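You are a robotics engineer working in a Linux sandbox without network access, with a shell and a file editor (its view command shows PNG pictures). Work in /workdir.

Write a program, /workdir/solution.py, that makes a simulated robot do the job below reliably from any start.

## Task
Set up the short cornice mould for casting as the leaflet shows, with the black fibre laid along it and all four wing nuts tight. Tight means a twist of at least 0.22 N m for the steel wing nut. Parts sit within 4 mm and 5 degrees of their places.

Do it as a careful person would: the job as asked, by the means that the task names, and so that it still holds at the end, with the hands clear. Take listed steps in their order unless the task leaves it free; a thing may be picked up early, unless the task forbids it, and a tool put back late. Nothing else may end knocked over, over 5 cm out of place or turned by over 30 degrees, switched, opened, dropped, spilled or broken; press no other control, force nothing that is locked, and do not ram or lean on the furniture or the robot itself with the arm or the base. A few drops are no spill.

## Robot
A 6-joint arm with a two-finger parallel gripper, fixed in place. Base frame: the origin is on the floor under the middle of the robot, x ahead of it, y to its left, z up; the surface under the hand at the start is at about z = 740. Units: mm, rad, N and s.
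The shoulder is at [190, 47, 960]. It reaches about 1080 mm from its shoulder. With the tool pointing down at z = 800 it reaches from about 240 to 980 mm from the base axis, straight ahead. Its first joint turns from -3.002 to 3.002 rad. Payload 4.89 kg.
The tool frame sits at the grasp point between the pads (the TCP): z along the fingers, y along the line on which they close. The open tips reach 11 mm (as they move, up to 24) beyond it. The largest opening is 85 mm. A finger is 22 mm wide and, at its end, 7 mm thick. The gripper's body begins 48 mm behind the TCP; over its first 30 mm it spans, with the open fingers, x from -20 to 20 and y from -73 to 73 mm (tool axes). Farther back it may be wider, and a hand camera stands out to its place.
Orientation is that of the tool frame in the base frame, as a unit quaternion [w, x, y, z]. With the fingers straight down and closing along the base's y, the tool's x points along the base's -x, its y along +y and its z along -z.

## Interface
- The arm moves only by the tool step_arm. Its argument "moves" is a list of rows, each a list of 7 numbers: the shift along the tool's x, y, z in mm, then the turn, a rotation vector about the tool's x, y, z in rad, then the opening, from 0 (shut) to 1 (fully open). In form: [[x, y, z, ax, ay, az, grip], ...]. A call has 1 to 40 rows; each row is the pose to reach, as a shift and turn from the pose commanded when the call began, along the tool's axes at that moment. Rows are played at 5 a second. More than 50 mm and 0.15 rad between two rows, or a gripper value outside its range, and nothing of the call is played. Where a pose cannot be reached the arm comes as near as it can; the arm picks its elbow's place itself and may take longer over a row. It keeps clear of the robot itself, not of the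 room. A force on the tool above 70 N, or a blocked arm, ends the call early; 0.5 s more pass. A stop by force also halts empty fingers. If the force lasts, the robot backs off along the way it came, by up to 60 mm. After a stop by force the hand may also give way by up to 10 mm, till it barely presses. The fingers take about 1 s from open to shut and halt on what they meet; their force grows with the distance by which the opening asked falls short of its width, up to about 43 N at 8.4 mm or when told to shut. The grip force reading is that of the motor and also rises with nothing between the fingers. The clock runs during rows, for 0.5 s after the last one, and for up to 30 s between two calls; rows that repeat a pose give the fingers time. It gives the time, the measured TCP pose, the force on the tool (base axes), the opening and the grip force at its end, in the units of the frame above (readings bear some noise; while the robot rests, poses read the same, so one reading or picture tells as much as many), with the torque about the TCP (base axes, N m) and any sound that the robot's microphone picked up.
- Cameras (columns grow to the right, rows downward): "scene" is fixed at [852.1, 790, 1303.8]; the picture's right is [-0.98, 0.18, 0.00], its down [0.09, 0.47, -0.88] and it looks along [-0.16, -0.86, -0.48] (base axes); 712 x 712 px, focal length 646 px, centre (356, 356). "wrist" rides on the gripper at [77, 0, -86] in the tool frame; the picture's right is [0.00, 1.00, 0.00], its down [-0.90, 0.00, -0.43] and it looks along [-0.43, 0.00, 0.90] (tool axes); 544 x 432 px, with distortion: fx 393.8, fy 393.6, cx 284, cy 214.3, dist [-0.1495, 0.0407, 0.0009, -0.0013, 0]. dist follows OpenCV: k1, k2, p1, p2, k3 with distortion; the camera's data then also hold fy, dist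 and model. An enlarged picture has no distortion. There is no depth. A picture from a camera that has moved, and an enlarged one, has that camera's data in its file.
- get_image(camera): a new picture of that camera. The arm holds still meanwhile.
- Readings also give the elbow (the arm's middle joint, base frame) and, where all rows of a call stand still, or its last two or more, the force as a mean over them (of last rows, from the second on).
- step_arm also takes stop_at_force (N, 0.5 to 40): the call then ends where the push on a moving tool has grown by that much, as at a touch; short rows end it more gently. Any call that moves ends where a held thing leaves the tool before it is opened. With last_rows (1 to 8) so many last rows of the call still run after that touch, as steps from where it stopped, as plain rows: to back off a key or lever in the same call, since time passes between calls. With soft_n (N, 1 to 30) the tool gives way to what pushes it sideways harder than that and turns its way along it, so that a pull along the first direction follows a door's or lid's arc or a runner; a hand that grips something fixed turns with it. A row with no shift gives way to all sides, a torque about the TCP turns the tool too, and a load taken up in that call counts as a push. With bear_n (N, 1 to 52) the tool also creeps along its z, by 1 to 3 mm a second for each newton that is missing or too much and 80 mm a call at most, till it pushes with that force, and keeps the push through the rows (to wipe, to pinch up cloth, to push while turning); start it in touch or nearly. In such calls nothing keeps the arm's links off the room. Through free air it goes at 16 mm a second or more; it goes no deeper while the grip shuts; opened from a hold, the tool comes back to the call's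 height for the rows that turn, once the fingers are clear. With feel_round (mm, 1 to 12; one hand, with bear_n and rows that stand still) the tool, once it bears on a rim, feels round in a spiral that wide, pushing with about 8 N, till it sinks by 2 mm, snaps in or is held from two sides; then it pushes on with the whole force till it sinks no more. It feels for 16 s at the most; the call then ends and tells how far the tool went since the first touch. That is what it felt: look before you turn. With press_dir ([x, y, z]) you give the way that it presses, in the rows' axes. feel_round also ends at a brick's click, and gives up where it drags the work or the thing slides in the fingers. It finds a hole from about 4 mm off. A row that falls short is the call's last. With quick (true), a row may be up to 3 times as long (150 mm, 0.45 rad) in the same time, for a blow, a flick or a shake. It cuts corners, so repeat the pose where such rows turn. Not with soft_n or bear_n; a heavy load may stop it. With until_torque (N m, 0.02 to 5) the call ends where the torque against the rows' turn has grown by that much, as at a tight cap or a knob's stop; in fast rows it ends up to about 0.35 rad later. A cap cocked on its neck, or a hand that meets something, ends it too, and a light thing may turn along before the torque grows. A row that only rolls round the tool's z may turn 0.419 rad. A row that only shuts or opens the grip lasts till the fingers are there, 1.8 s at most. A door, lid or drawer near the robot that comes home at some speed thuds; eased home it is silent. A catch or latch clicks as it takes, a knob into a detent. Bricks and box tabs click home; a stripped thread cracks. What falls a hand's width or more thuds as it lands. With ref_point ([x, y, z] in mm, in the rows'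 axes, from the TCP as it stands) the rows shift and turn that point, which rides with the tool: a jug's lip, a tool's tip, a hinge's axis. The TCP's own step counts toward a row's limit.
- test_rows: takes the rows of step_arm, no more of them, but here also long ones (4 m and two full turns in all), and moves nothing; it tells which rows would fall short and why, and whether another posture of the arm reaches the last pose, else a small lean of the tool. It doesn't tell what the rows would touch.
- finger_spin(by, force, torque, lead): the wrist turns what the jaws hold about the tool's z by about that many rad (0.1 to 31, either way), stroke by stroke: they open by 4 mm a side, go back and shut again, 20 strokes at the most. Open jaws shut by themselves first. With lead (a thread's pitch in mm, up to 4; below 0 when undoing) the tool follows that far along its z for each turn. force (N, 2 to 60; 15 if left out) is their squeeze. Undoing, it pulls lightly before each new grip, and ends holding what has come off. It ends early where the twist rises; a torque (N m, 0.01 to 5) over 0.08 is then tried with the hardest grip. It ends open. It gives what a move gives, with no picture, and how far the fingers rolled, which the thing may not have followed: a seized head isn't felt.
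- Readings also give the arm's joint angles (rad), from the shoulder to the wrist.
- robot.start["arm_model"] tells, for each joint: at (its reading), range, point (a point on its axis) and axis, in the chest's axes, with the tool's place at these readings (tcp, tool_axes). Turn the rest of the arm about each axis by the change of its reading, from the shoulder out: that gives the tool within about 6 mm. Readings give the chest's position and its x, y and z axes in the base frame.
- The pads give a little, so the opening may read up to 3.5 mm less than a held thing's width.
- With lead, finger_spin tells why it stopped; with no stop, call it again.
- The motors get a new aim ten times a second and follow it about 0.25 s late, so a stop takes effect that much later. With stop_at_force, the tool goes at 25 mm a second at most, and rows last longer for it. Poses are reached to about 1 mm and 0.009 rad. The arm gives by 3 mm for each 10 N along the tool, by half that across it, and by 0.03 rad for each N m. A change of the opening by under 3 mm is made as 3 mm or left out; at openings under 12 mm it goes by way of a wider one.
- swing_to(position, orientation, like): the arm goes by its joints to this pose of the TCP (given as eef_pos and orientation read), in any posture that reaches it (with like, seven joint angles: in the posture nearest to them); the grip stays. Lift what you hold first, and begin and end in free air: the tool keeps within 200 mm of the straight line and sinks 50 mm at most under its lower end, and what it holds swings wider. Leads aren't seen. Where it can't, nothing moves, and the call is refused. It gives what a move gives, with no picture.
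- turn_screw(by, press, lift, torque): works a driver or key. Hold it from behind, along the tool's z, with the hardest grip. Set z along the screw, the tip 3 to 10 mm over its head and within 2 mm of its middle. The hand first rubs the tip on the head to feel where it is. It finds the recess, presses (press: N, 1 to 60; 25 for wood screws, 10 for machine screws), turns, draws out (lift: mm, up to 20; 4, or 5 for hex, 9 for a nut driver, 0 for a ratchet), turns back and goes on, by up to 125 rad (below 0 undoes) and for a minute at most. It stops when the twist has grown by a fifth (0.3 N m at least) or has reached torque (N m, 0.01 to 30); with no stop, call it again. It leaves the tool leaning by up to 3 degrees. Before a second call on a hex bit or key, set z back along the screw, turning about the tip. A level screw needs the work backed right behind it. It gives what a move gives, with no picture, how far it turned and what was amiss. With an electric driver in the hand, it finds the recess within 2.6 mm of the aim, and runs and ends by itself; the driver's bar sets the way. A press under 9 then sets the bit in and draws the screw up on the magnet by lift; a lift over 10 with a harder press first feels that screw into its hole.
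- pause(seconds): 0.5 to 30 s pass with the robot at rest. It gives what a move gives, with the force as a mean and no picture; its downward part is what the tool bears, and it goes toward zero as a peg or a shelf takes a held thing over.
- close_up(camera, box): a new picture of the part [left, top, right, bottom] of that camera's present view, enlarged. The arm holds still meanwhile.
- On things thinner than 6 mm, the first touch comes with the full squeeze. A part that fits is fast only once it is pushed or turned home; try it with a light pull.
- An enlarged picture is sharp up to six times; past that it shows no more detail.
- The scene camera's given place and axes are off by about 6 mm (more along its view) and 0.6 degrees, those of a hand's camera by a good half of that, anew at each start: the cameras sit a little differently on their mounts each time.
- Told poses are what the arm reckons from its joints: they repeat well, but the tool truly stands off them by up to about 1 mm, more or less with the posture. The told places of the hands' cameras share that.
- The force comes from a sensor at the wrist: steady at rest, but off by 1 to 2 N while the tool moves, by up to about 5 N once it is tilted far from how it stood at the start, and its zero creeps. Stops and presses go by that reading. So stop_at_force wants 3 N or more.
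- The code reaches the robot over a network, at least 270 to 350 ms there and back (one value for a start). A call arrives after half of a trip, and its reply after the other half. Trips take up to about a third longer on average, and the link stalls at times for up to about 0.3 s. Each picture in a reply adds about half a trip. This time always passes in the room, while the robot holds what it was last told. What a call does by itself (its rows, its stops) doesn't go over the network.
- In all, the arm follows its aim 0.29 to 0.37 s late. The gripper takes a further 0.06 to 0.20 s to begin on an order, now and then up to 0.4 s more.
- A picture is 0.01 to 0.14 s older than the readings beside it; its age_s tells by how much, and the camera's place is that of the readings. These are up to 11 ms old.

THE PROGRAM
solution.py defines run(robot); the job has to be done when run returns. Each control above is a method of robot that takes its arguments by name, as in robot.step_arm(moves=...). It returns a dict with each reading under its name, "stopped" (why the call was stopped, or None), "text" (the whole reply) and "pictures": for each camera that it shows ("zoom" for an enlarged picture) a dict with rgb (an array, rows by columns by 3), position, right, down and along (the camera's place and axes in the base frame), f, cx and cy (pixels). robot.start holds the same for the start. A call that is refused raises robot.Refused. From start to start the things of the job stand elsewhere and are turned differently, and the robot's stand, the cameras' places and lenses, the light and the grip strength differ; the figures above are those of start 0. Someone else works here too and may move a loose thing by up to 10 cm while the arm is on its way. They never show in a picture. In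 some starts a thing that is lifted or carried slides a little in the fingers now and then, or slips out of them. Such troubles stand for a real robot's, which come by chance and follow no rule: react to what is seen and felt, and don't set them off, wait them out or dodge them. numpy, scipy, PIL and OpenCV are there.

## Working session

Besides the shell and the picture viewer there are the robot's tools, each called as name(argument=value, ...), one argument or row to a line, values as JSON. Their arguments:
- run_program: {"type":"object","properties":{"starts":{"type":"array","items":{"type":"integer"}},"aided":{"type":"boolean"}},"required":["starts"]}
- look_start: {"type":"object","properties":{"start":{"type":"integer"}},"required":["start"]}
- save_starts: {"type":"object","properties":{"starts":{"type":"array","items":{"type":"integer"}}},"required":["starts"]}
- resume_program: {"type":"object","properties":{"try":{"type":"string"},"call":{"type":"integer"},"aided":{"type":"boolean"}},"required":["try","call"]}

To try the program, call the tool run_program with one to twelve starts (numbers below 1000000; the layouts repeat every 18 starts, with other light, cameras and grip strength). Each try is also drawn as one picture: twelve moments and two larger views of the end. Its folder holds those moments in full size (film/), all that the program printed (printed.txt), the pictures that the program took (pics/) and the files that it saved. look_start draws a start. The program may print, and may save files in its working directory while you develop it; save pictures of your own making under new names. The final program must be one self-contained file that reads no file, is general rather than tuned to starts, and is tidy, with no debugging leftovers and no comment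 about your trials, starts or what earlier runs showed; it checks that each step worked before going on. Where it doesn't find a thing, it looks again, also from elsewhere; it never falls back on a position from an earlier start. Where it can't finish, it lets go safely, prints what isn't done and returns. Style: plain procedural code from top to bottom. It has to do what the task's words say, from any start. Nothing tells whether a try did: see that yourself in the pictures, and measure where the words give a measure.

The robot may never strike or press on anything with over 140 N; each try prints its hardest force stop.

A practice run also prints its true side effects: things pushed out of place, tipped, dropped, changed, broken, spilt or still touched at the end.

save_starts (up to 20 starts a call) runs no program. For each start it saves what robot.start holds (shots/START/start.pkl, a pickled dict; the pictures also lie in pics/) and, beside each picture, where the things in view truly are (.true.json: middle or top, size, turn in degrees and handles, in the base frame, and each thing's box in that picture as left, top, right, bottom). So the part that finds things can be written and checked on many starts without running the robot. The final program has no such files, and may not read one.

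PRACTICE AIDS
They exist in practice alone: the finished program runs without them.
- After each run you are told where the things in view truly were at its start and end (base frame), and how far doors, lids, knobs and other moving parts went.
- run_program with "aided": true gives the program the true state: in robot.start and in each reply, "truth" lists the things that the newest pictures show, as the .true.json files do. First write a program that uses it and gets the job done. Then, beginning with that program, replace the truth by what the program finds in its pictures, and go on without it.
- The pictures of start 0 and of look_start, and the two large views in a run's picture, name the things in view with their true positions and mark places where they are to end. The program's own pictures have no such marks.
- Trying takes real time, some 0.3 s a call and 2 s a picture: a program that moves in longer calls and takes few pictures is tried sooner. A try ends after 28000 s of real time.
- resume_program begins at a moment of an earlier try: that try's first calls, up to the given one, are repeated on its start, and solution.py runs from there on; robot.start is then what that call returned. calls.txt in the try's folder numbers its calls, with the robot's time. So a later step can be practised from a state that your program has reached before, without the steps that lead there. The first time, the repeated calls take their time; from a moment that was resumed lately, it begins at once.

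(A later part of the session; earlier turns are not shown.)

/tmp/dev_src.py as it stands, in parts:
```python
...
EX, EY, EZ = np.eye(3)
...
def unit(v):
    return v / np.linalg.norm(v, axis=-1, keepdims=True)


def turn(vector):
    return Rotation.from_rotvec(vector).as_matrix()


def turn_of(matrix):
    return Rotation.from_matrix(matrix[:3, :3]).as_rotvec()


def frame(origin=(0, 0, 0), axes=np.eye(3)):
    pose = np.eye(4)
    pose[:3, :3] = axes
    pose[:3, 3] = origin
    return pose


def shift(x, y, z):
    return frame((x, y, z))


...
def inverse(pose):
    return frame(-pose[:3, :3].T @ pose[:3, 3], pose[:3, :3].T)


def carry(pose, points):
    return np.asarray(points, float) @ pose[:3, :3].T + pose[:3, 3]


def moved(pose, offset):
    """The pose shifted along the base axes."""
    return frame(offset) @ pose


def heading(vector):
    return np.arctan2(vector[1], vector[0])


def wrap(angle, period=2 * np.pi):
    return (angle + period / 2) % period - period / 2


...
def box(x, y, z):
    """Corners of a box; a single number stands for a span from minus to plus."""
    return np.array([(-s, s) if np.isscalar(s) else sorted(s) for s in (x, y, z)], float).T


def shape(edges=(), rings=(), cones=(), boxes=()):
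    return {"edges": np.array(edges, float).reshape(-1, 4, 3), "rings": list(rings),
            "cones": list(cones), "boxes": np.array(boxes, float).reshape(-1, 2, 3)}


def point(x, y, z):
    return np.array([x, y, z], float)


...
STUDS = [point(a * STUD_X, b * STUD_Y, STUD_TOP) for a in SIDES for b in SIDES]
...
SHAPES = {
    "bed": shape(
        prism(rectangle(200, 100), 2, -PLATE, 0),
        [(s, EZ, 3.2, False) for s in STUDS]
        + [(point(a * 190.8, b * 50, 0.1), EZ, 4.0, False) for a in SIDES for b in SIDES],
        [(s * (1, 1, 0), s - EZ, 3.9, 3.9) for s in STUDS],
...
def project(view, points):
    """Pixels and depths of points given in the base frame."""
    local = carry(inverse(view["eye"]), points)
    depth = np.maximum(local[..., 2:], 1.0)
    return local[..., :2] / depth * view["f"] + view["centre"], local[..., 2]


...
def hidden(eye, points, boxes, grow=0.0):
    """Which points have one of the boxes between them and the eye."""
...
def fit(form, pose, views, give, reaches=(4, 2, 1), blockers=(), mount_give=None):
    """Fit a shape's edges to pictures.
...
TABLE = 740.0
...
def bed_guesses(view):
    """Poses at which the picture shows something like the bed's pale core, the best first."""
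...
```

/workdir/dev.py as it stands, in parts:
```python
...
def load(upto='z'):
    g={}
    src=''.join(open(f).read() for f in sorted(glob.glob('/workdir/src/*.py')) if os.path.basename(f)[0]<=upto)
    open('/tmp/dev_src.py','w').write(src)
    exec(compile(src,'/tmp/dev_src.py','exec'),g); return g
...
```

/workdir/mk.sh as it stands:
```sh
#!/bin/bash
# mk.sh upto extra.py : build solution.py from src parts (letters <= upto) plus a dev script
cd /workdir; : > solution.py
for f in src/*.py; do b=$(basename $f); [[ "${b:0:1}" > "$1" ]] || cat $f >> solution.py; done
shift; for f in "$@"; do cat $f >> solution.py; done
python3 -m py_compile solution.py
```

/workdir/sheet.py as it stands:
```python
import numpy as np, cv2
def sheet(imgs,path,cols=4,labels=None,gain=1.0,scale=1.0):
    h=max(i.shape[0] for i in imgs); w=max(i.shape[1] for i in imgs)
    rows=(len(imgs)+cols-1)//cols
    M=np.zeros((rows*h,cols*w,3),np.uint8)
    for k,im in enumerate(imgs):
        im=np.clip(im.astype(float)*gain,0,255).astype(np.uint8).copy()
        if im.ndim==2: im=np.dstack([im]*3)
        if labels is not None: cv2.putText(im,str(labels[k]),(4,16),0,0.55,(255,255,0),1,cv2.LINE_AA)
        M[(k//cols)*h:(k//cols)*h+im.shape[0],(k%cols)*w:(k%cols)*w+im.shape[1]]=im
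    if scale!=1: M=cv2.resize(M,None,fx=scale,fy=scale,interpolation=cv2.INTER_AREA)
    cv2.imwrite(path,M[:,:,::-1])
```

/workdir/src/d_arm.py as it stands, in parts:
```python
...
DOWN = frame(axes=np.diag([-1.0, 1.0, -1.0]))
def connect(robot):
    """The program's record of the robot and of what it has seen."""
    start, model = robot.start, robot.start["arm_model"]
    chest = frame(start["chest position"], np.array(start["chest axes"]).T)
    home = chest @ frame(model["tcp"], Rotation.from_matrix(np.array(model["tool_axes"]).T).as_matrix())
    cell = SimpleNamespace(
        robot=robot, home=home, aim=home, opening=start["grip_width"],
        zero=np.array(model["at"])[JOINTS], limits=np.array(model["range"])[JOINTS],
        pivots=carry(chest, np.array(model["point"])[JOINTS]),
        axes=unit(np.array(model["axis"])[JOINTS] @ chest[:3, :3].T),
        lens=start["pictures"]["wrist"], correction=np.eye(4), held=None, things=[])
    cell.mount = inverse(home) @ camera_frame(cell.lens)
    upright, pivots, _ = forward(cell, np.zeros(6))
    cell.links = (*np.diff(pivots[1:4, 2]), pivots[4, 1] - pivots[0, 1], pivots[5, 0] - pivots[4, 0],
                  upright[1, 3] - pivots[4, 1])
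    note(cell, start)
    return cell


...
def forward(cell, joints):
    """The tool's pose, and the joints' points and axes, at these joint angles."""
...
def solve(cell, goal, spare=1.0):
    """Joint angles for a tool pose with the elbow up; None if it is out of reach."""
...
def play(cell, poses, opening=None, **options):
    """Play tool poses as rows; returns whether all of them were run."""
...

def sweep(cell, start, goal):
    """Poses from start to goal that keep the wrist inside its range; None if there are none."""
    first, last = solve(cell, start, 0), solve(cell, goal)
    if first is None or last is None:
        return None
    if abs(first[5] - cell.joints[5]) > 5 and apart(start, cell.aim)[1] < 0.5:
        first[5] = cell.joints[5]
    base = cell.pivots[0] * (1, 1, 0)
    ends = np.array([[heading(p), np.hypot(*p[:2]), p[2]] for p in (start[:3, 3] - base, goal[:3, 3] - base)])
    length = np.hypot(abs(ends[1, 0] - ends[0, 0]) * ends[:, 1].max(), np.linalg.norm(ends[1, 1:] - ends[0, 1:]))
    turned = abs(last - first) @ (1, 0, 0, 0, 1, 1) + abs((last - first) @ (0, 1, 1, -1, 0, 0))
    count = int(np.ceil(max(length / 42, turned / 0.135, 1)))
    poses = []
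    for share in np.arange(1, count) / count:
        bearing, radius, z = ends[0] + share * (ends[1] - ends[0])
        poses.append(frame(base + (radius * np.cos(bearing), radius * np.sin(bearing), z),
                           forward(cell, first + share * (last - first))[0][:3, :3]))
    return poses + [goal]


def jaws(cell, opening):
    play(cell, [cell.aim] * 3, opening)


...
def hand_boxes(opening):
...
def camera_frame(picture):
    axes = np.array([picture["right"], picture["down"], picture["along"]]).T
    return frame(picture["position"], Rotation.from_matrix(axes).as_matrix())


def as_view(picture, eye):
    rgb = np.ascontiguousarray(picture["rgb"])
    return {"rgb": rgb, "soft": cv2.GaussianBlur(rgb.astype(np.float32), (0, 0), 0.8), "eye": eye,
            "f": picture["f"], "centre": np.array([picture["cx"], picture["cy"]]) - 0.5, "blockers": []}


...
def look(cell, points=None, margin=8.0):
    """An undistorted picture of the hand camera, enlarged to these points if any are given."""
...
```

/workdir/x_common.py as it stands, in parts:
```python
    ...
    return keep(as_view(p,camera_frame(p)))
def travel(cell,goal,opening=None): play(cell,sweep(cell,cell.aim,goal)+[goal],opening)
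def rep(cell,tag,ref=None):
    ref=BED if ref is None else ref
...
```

```bash
cd /workdir && cat > src/f_move.py <<'EOF'
# ---------------------------------------------------------------- keeping clear of things
# A solid is a 5 x 3 array: a box's centre, its half sizes and its three axes.

def solids(pose, boxes):
    axes = np.broadcast_to(pose[:3, :3].T, (len(boxes), 3, 3))
    return np.concatenate([carry(pose, boxes.mean(1))[:, None], np.diff(boxes, axis=1) / 2, axes], 1)


def extents(bodies):
    return np.einsum("nk,nkj->nj", bodies[:, 1], abs(bodies[:, 2:]))


def gap(ones, others, most=30.0):
    """The least room between two sets of solids; below zero where they overlap."""
    if not len(ones) or not len(others):
        return most
    rough = abs(ones[:, None, 0] - others[None, :, 0]) - extents(ones)[:, None] - extents(others)[None]
    first, second = np.nonzero(rough.max(2) < most)
    if not len(first):
        return most
    a, b = ones[first], others[second]
    crossed = np.cross(a[:, 2:, None], b[:, None, 2:]).reshape(-1, 9, 3)
    axes = np.concatenate([a[:, 2:], b[:, 2:], crossed / (np.linalg.norm(crossed, axis=2, keepdims=True) + 1e-9)], 1)
    room = abs(axes @ (a[:, 0] - b[:, 0])[..., None])
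    for body in (a, b):
        room = room - abs(axes @ body[:, 2:].transpose(0, 2, 1)) @ body[:, 1, :, None]
    room = np.where(abs(axes).sum(2) > 0.5, room[..., 0], -1e3)
    return min(most, room.max(1).min())


def surroundings(cell, *but):
    """The solids of all known things, but for those named and the one in the hand."""
    bodies = [solids(thing.pose, SHAPES[thing.kind]["boxes"]) for thing in cell.things
              if thing is not cell.held and not any(thing is other for other in but)]
    return np.concatenate(bodies + [solids(shift(0, 0, TABLE), box(2000, 2000, (-100, 0))[None])])


def wrist_solids(cell, tool, joints):
    """The arm's last links, with a berth round them."""
    pitch = joints[1] + joints[2] - joints[3]
    link = frame(tool[:3, 3] - cell.links[4] * tool[:3, 2], turn(EZ * joints[0]) @ turn(EY * pitch))
    return np.concatenate([solids(tool, box(46, 46, (-150, -305))[None]),
                           solids(link, np.array([box((-165, 0), 50, 50), box((-160, -45), (-185, 60), 55)]))])


def clearance(cell, tool, opening, others, joints=None):
    bodies = solids(tool, hand_boxes(opening))
    if joints is not None:
        bodies = np.concatenate([bodies, wrist_solids(cell, tool, joints)])
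    return gap(bodies, others)


def joint_path(cell, start, goal):
    """Tool poses, a row apart, along a straight line in the joints."""
    count = 1
    while True:
        angles = np.linspace(start, goal, count + 1)
        poses = [forward(cell, joints)[0] for joints in angles]
        stride = max(max(d / 45, a / 0.138) for d, a in map(apart, poses, poses[1:]))
        if stride <= 1:
            return list(zip(poses[1:], angles[1:]))
        count = max(count + 1, int(count * stride))


def route(cell, goal, opening):
    """A path to a tool pose that keeps the hand and its load clear of all that is known."""
    others = surroundings(cell)
    first, last = solve(cell, cell.aim, 0), solve(cell, goal, 0)
    first = cell.joints if first is None else first
    first[5] = cell.joints[5] + wrap(first[5] - cell.joints[5])

    def room(tool, joints):
        free = clearance(cell, tool, max(opening, cell.width), others, joints)
        if cell.held:
            free = min(free, gap(solids(tool @ inverse(cell.grasp), SHAPES[cell.held.kind]["boxes"]), others))
        return free

    def raised(tool, joints, height):
        lifted = solve(cell, moved(tool, EZ * max(0, height - tool[2, 3])), 0)
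        if lifted is None:
            return joints - np.array([0, 0.35, -0.3, -0.05, 0, 0]) * max(0, height - tool[2, 3]) / 200
        return np.r_[lifted[:5], joints[5] + wrap(lifted[5] - joints[5])]

    needed = min(22, room(cell.aim, first) - 1, room(goal, last) - 1)
    low, best = min(cell.aim[2, 3], goal[2, 3]), None
    for rise, draw_in in ((0, 0), (40, 0), (90, 0), (150, 0), (150, 1), (240, 0), (300, 1), (400, 1)):
        stops = [first, raised(cell.aim, first, low + rise), raised(goal, last, low + rise), last]
        if draw_in:
            stops.insert(2, (stops[1] + stops[2]) / 2 + (0, -0.35, 0.4, 0.05, 0, 0))
        path = [step for a, b in zip(stops, stops[1:]) if abs(a - b).max() > 0.01 for step in joint_path(cell, a, b)]
        least = min([room(*step) for step in path[:-1]], default=needed)
        if best is None or least > best[0]:
            best = least, path
        if least >= needed:
            break
    return [pose for pose, _ in best[1][:-1]] + [goal]


def travel(cell, goal, opening=None):
    """Go to a pose through free air; returns whether nothing stopped the arm."""
    path = route(cell, goal, cell.opening if opening is None else opening)
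    return play(cell, path + [goal], opening)


SIGHT = np.array([-0.3, 0.0, 0.954])


def vantage(cell, target, distance, roll=None, lean=None):
    """A free tool pose from which the hand camera sees a point, steeply unless a lean is asked."""
    target, eye = np.asarray(target, float), cell.mount[:3, 3]
    outward = unit((target - cell.pivots[0]) * (1, 1, 0))
    others, options = surroundings(cell), []
    for tilt in (0, 0.25, 0.5, 0.75):
        for nod in (0, 0.3) if lean is None else (lean,):
            for yaw in np.arange(24) * np.pi / 12:
                axes = turn(np.cross(outward, EZ) * tilt) @ turn(EZ * yaw) @ DOWN[:3, :3] @ turn(EY * nod)
                for far in distance * np.array([1, 1.3, 1.7]):
                    tool = frame(target - axes @ (eye + far * SIGHT), axes)
                    joints = solve(cell, tool)
                    if joints is not None:
                        slant = tilt if lean is not None else np.arccos(-axes[2] @ unit(SIGHT))
                        effort = 0.12 * abs(joints - cell.joints).sum() if roll is None else abs(joints[5] - roll)
                        options.append((2 * slant + effort + 1.5 * far / distance, tool, joints))
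    for _, tool, joints in sorted(options, key=lambda option: option[0]):
        if clearance(cell, tool, cell.width, others, joints) >= 30 and not screened(cell, tool, target):
            return tool
    return None


def screened(cell, tool, target):
    """Whether the leaflet stands between the hand camera and a point."""
    eye = (tool @ cell.mount)[:3, 3]
    for thing in cell.things:
        back = inverse(thing.pose)
        if thing.kind == "leaflet" and hidden(carry(back, eye), carry(back, [target]), SHAPES["leaflet"]["boxes"])[0]:
            return True
    return False
EOF
python3 - <<'EOF'
s=open('/workdir/src/d_arm.py').read()
a=s.index('def sweep('); b=s.index('def jaws(')
s=s[:a]+s[b:]
s=s.replace("held=None, things=[])","held=None, grasp=None, things=[])")
open('/workdir/src/d_arm.py','w').write(s)
s=open('/workdir/x_common.py').read()
s=s.replace("def travel(cell,goal,opening=None): play(cell,sweep(cell,cell.aim,goal)+[goal],opening)\n","")
open('/workdir/x_common.py','w').write(s)
EOF
cat > x11.py <<'EOF'
def run(robot):
    cell=connect(robot)
    SHAPES['zone']=shape(boxes=[box(330,(135,450),(-18,120)),box(330,(200,450),(-18,270))])
    p=robot.start['pictures']['scene']; sv=as_view(p,camera_frame(p))
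    guess=bed_guesses(sv)[0][2]; guess[2,3]=758
    out={'start':{k:v for k,v in robot.start.items() if k!='pictures'},'lens':{k:v for k,v in cell.lens.items()},'scene':{k:x for k,x in sv.items() if k!='soft'},'first':[], 'cal':[], 'survey':[],'leaf':[]}
    def kp(name,v): out[name].append({k:x for k,x in v.items() if k!='soft'}); return v
    bed=SimpleNamespace(kind='bed',pose=guess); zone=SimpleNamespace(kind='zone',pose=guess); cell.things=[bed,zone]
    travel(cell,vantage(cell,guess[:3,3],480),85)
    v=kp('first',look(cell)); g=bed_guesses(v); print([(a,b,c[:3,3]) for a,b,c in g])
    pose,share,_=fit(SHAPES['bed'],g[0][2],[v],(10,10,10,0,0,.1),(6,3,2)); print(pose[:3,3],share)
    bed.pose=zone.pose=pose
    plan=list(zip(np.linspace(-2.6,2.6,6),(0.35,-0.2,0.35,-0.2,0.35,-0.2)))
    if cell.joints[5]>0: plan=plan[::-1]
    V=[]
    for roll,lean in plan:
        travel(cell,vantage(cell,carry(pose,[0,-20,20]),250,roll,lean))
        V.append(kp('cal',look(cell)))
        S=carry(pose,STUDS); px=project(V[-1],S)[0]
        for i in np.argsort(np.linalg.norm(px-(272,170),axis=1))[:2]: V.append(kp('cal',look(cell,[S[i],S[i]-48*EZ],20)))
    pose,share,mount=fit(SHAPES['bed'],pose,V,(10,10,10,0,0,.1),(8,4,2,1,0.6),mount_give=(4,4,6,.01,.01,.01))
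    print('bed',pose[:3,3],np.degrees(heading(pose[:3,0])),share,'mount',mount[:3,3],turn_of(mount)*1000)
    out['bed']=pose; out['mount']=mount; cell.correction=mount; bed.pose=zone.pose=pose
    for x,y in ((-150,-150),(-450,-150),(-450,130),(-170,100),(170,100),(450,150),(450,-130),(150,-150)):
        travel(cell,vantage(cell,carry(pose,[x,y,-18]),400)); kp('survey',look(cell))
        if y==100:
            travel(cell,vantage(cell,carry(pose,[x*0.6,230,120]),380,lean=-0.2)); kp('leaf',look(cell))
    pickle.dump(out,open('data.pkl','wb'))
EOF
./mk.sh f x_common.py x11.py
```

```text
(no output)
```

run_program(
  starts=[0,11],
)

```text
start 0: the program ran to its end; ended at 66 s after 46 calls; force stops 0; side effects: none; picture: runs/021_start0/film.png
truly, at the start (base frame, mm): green side rule middle [578.0, -10.0, 767.0], turned 46.0 degrees; red end stop middle [740.0, 8.0, 764.0], turned -44.0 degrees; pine lath middle [534.0, -322.0, 750.0], turned -48.0 degrees; blue bridge middle [937.0, -19.0, 755.0], turned -145.0 degrees; green side rule middle [612.0, -62.0, 767.0], turned -136.0 degrees; red end stop middle [773.0, 132.0, 764.0], turned 50.0 degrees; pine lath middle [474.0, -331.0, 750.0], turned -42.0 degrees; blue bridge middle [987.0, 34.0, 755.0], turned -132.0 degrees; fibre wad middle [862.0, 157.0, 749.0], turned 118.0 degrees; fibre wad middle [972.0, 219.0, 749.0], turned 163.0 degrees; fibre wad middle [1112.0, -5.0, 749.0], turned 122.0 degrees; brass pin middle [549.0, -464.0, 763.0], turned 54.0 degrees; brass pin middle [681.0, -515.0, 763.0], turned -123.0 degrees; brass pin middle [422.0, -153.0, 763.0], turned -71.0 degrees; brass pin middle [746.0, -354.0, 763.0], turned 59.0 degrees; steel wing nut middle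 [359.0, -333.0, 748.0], turned 60.0 degrees
truly, at the end (base frame, mm): green side rule middle [578.0, -10.0, 767.0], turned 46.0 degrees; red end stop middle [740.0, 8.0, 764.0], turned -44.0 degrees; pine lath middle [534.0, -322.0, 750.0], turned -48.0 degrees; blue bridge middle [937.0, -19.0, 755.0], turned -145.0 degrees; green side rule middle [612.0, -62.0, 767.0], turned -136.0 degrees; red end stop middle [773.0, 132.0, 764.0], turned 50.0 degrees; pine lath middle [474.0, -331.0, 750.0], turned -42.0 degrees; blue bridge middle [987.0, 34.0, 755.0], turned -132.0 degrees; fibre wad middle [862.0, 157.0, 749.0], turned 118.0 degrees; fibre wad middle [972.0, 219.0, 749.0], turned 163.0 degrees; fibre wad middle [1112.0, -5.0, 749.0], turned 122.0 degrees; brass pin middle [549.0, -464.0, 763.0], turned 54.0 degrees; brass pin middle [681.0, -515.0, 763.0], turned -123.0 degrees; brass pin middle [422.0, -153.0, 763.0], turned -71.0 degrees; brass pin middle [746.0, -354.0, 763.0], turned 59.0 degrees; steel wing nut middle [359.0, -333.0, 748.0], turned 60.0 degrees
[(np.float32(0.53937507), np.float64(0.9629629629629629), array([ 737.57, -169.13,  753.14])), (np.float32(0.50971085), np.float64(0.398576512455516), array([531.16, -21.89, 774.67])), (np.float32(0.48301622), np.float64(0.40358744394618834), array([861.53,  42.16, 788.6 ]))]
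[ 737.55 -169.13  753.18] 0.9567901234567902
bed [ 735.67 -169.58  758.47] -134.73263651608463 0.8911404335532517 mount [ 1.38  0.3  -4.56] [-0.96  1.11 -1.74]

start 11: the program ran to its end; ended at 66 s after 46 calls; force stops 0; side effects: none; picture: runs/021_start11/film.png
truly, at the start (base frame, mm): green side rule middle [335.0, 453.0, 767.0], turned 136.0 degrees; red end stop middle [189.0, 657.0, 764.0], turned -80.0 degrees; pine lath middle [670.0, 407.0, 750.0], turned 44.0 degrees; blue bridge middle [409.0, 833.0, 755.0], turned 122.0 degrees; green side rule middle [408.0, 461.0, 767.0], turned -46.0 degrees; red end stop middle [173.0, 882.0, 764.0], turned -153.0 degrees; pine lath middle [681.0, 351.0, 750.0], turned 43.0 degrees; blue bridge middle [363.0, 877.0, 755.0], turned -41.0 degrees; fibre wad middle [134.0, 752.0, 749.0], turned 160.0 degrees; fibre wad middle [25.0, 823.0, 749.0], turned 150.0 degrees; fibre wad middle [285.0, 966.0, 749.0], turned 165.0 degrees; brass pin middle [728.0, 549.0, 763.0], turned -172.0 degrees; brass pin middle [722.0, 603.0, 763.0], turned 55.0 degrees; brass pin middle [634.0, 226.0, 763.0], turned 60.0 degrees; brass pin middle [707.0, 320.0, 763.0], turned -112.0 degrees; steel wing nut middle [696.0, 244.0, 748.0], turned -94.0 degrees
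truly, at the end (base frame, mm): green side rule middle [335.0, 453.0, 767.0], turned 136.0 degrees; red end stop middle [189.0, 657.0, 764.0], turned -80.0 degrees; pine lath middle [670.0, 407.0, 750.0], turned 44.0 degrees; blue bridge middle [409.0, 833.0, 755.0], turned 122.0 degrees; green side rule middle [408.0, 461.0, 767.0], turned -46.0 degrees; red end stop middle [173.0, 882.0, 764.0], turned -153.0 degrees; pine lath middle [681.0, 351.0, 750.0], turned 43.0 degrees; blue bridge middle [363.0, 877.0, 755.0], turned -41.0 degrees; fibre wad middle [134.0, 752.0, 749.0], turned 160.0 degrees; fibre wad middle [25.0, 823.0, 749.0], turned 150.0 degrees; fibre wad middle [285.0, 966.0, 749.0], turned 165.0 degrees; brass pin middle [728.0, 549.0, 763.0], turned -172.0 degrees; brass pin middle [722.0, 603.0, 763.0], turned 55.0 degrees; brass pin middle [634.0, 226.0, 763.0], turned 60.0 degrees; brass pin middle [707.0, 320.0, 763.0], turned -112.0 degrees; steel wing nut middle [696.0, 244.0, 748.0], turned -94.0 degrees
[(np.float32(0.5557448), np.float64(0.901685393258427), array([518.01, 594.67, 753.18])), (np.float32(0.36057848), np.float64(0.4419475655430712), array([437.35, 727.77, 760.28])), (np.float32(0.44675332), np.float64(0.34831460674157305), array([544.53, 515.89, 784.84]))]
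[518.11 594.68 753.19] 0.9213483146067416
bed [523.68 593.07 758.61] -45.102778304707634 0.8813368381524597 mount [ 1.8   3.   -4.26] [-3.29  6.11 -1.54]
```

```bash
cd /workdir && python3 -c "
import pickle
from sheet import sheet
D=pickle.load(open('runs/021_start11/data.pkl','rb'))
sheet([v['rgb'] for v in D['first']+D['survey']+D['leaf']+D['cal'][:1]],'v/a.png',cols=4,gain=1.2,scale=0.9)
"
```

```text
(no output)
```

View /workdir/v/a.png

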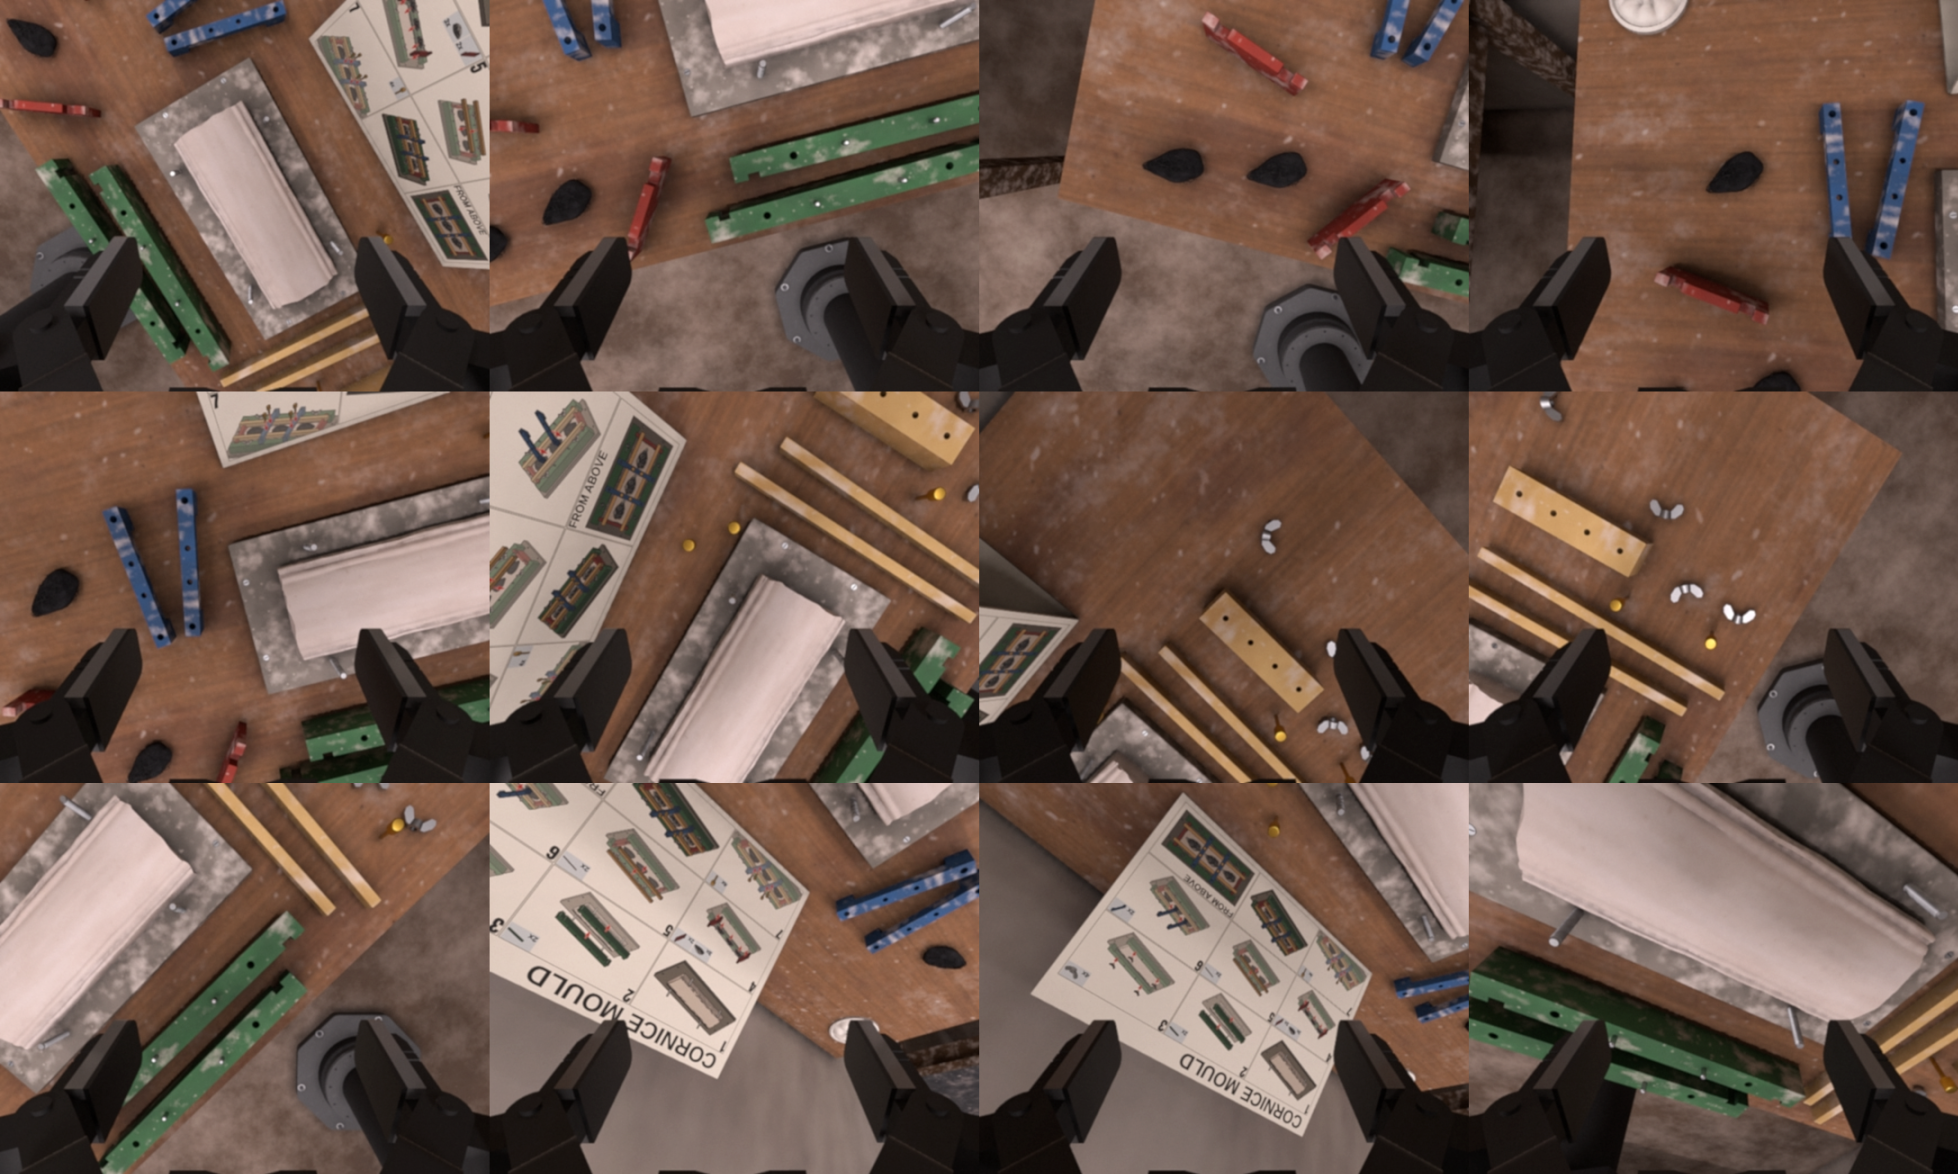

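```bash
cd /workdir && python3 - <<'EOF'
s=open('x11.py').read()
s=s.replace("plan=list(zip(np.linspace(-2.6,2.6,6),(0.35,-0.2,0.35,-0.2,0.35,-0.2)))","plan=list(zip(np.linspace(-2.7,2.7,8),(0.35,-0.2,0.,0.35,-0.2,0.35,0.,-0.2),[STUDS[i] for i in (0,2,3,1,2,0,1,3)]))")
s=s.replace("for roll,lean in plan:","for roll,lean,stud in plan:").replace("carry(pose,[0,-20,20]),250,roll,lean","carry(pose,stud),190,roll,lean")
s=s.replace("""        S=carry(pose,STUDS); px=project(V[-1],S)[0]
        for i in np.argsort(np.linalg.norm(px-(272,170),axis=1))[:2]: V.append(kp('cal',look(cell,[S[i],S[i]-48*EZ],20)))
""","""        V.append(kp('cal',look(cell,carry(pose,[stud,stud-48*EZ]),25)))
""")
s=s.replace("; print([(a,b,c[:3,3]) for a,b,c in g])","").replace("; print(pose[:3,3],share)","")
open('x11.py','w').write(s)
EOF
./mk.sh f x_common.py x11.py
```

```text
(no output)
```

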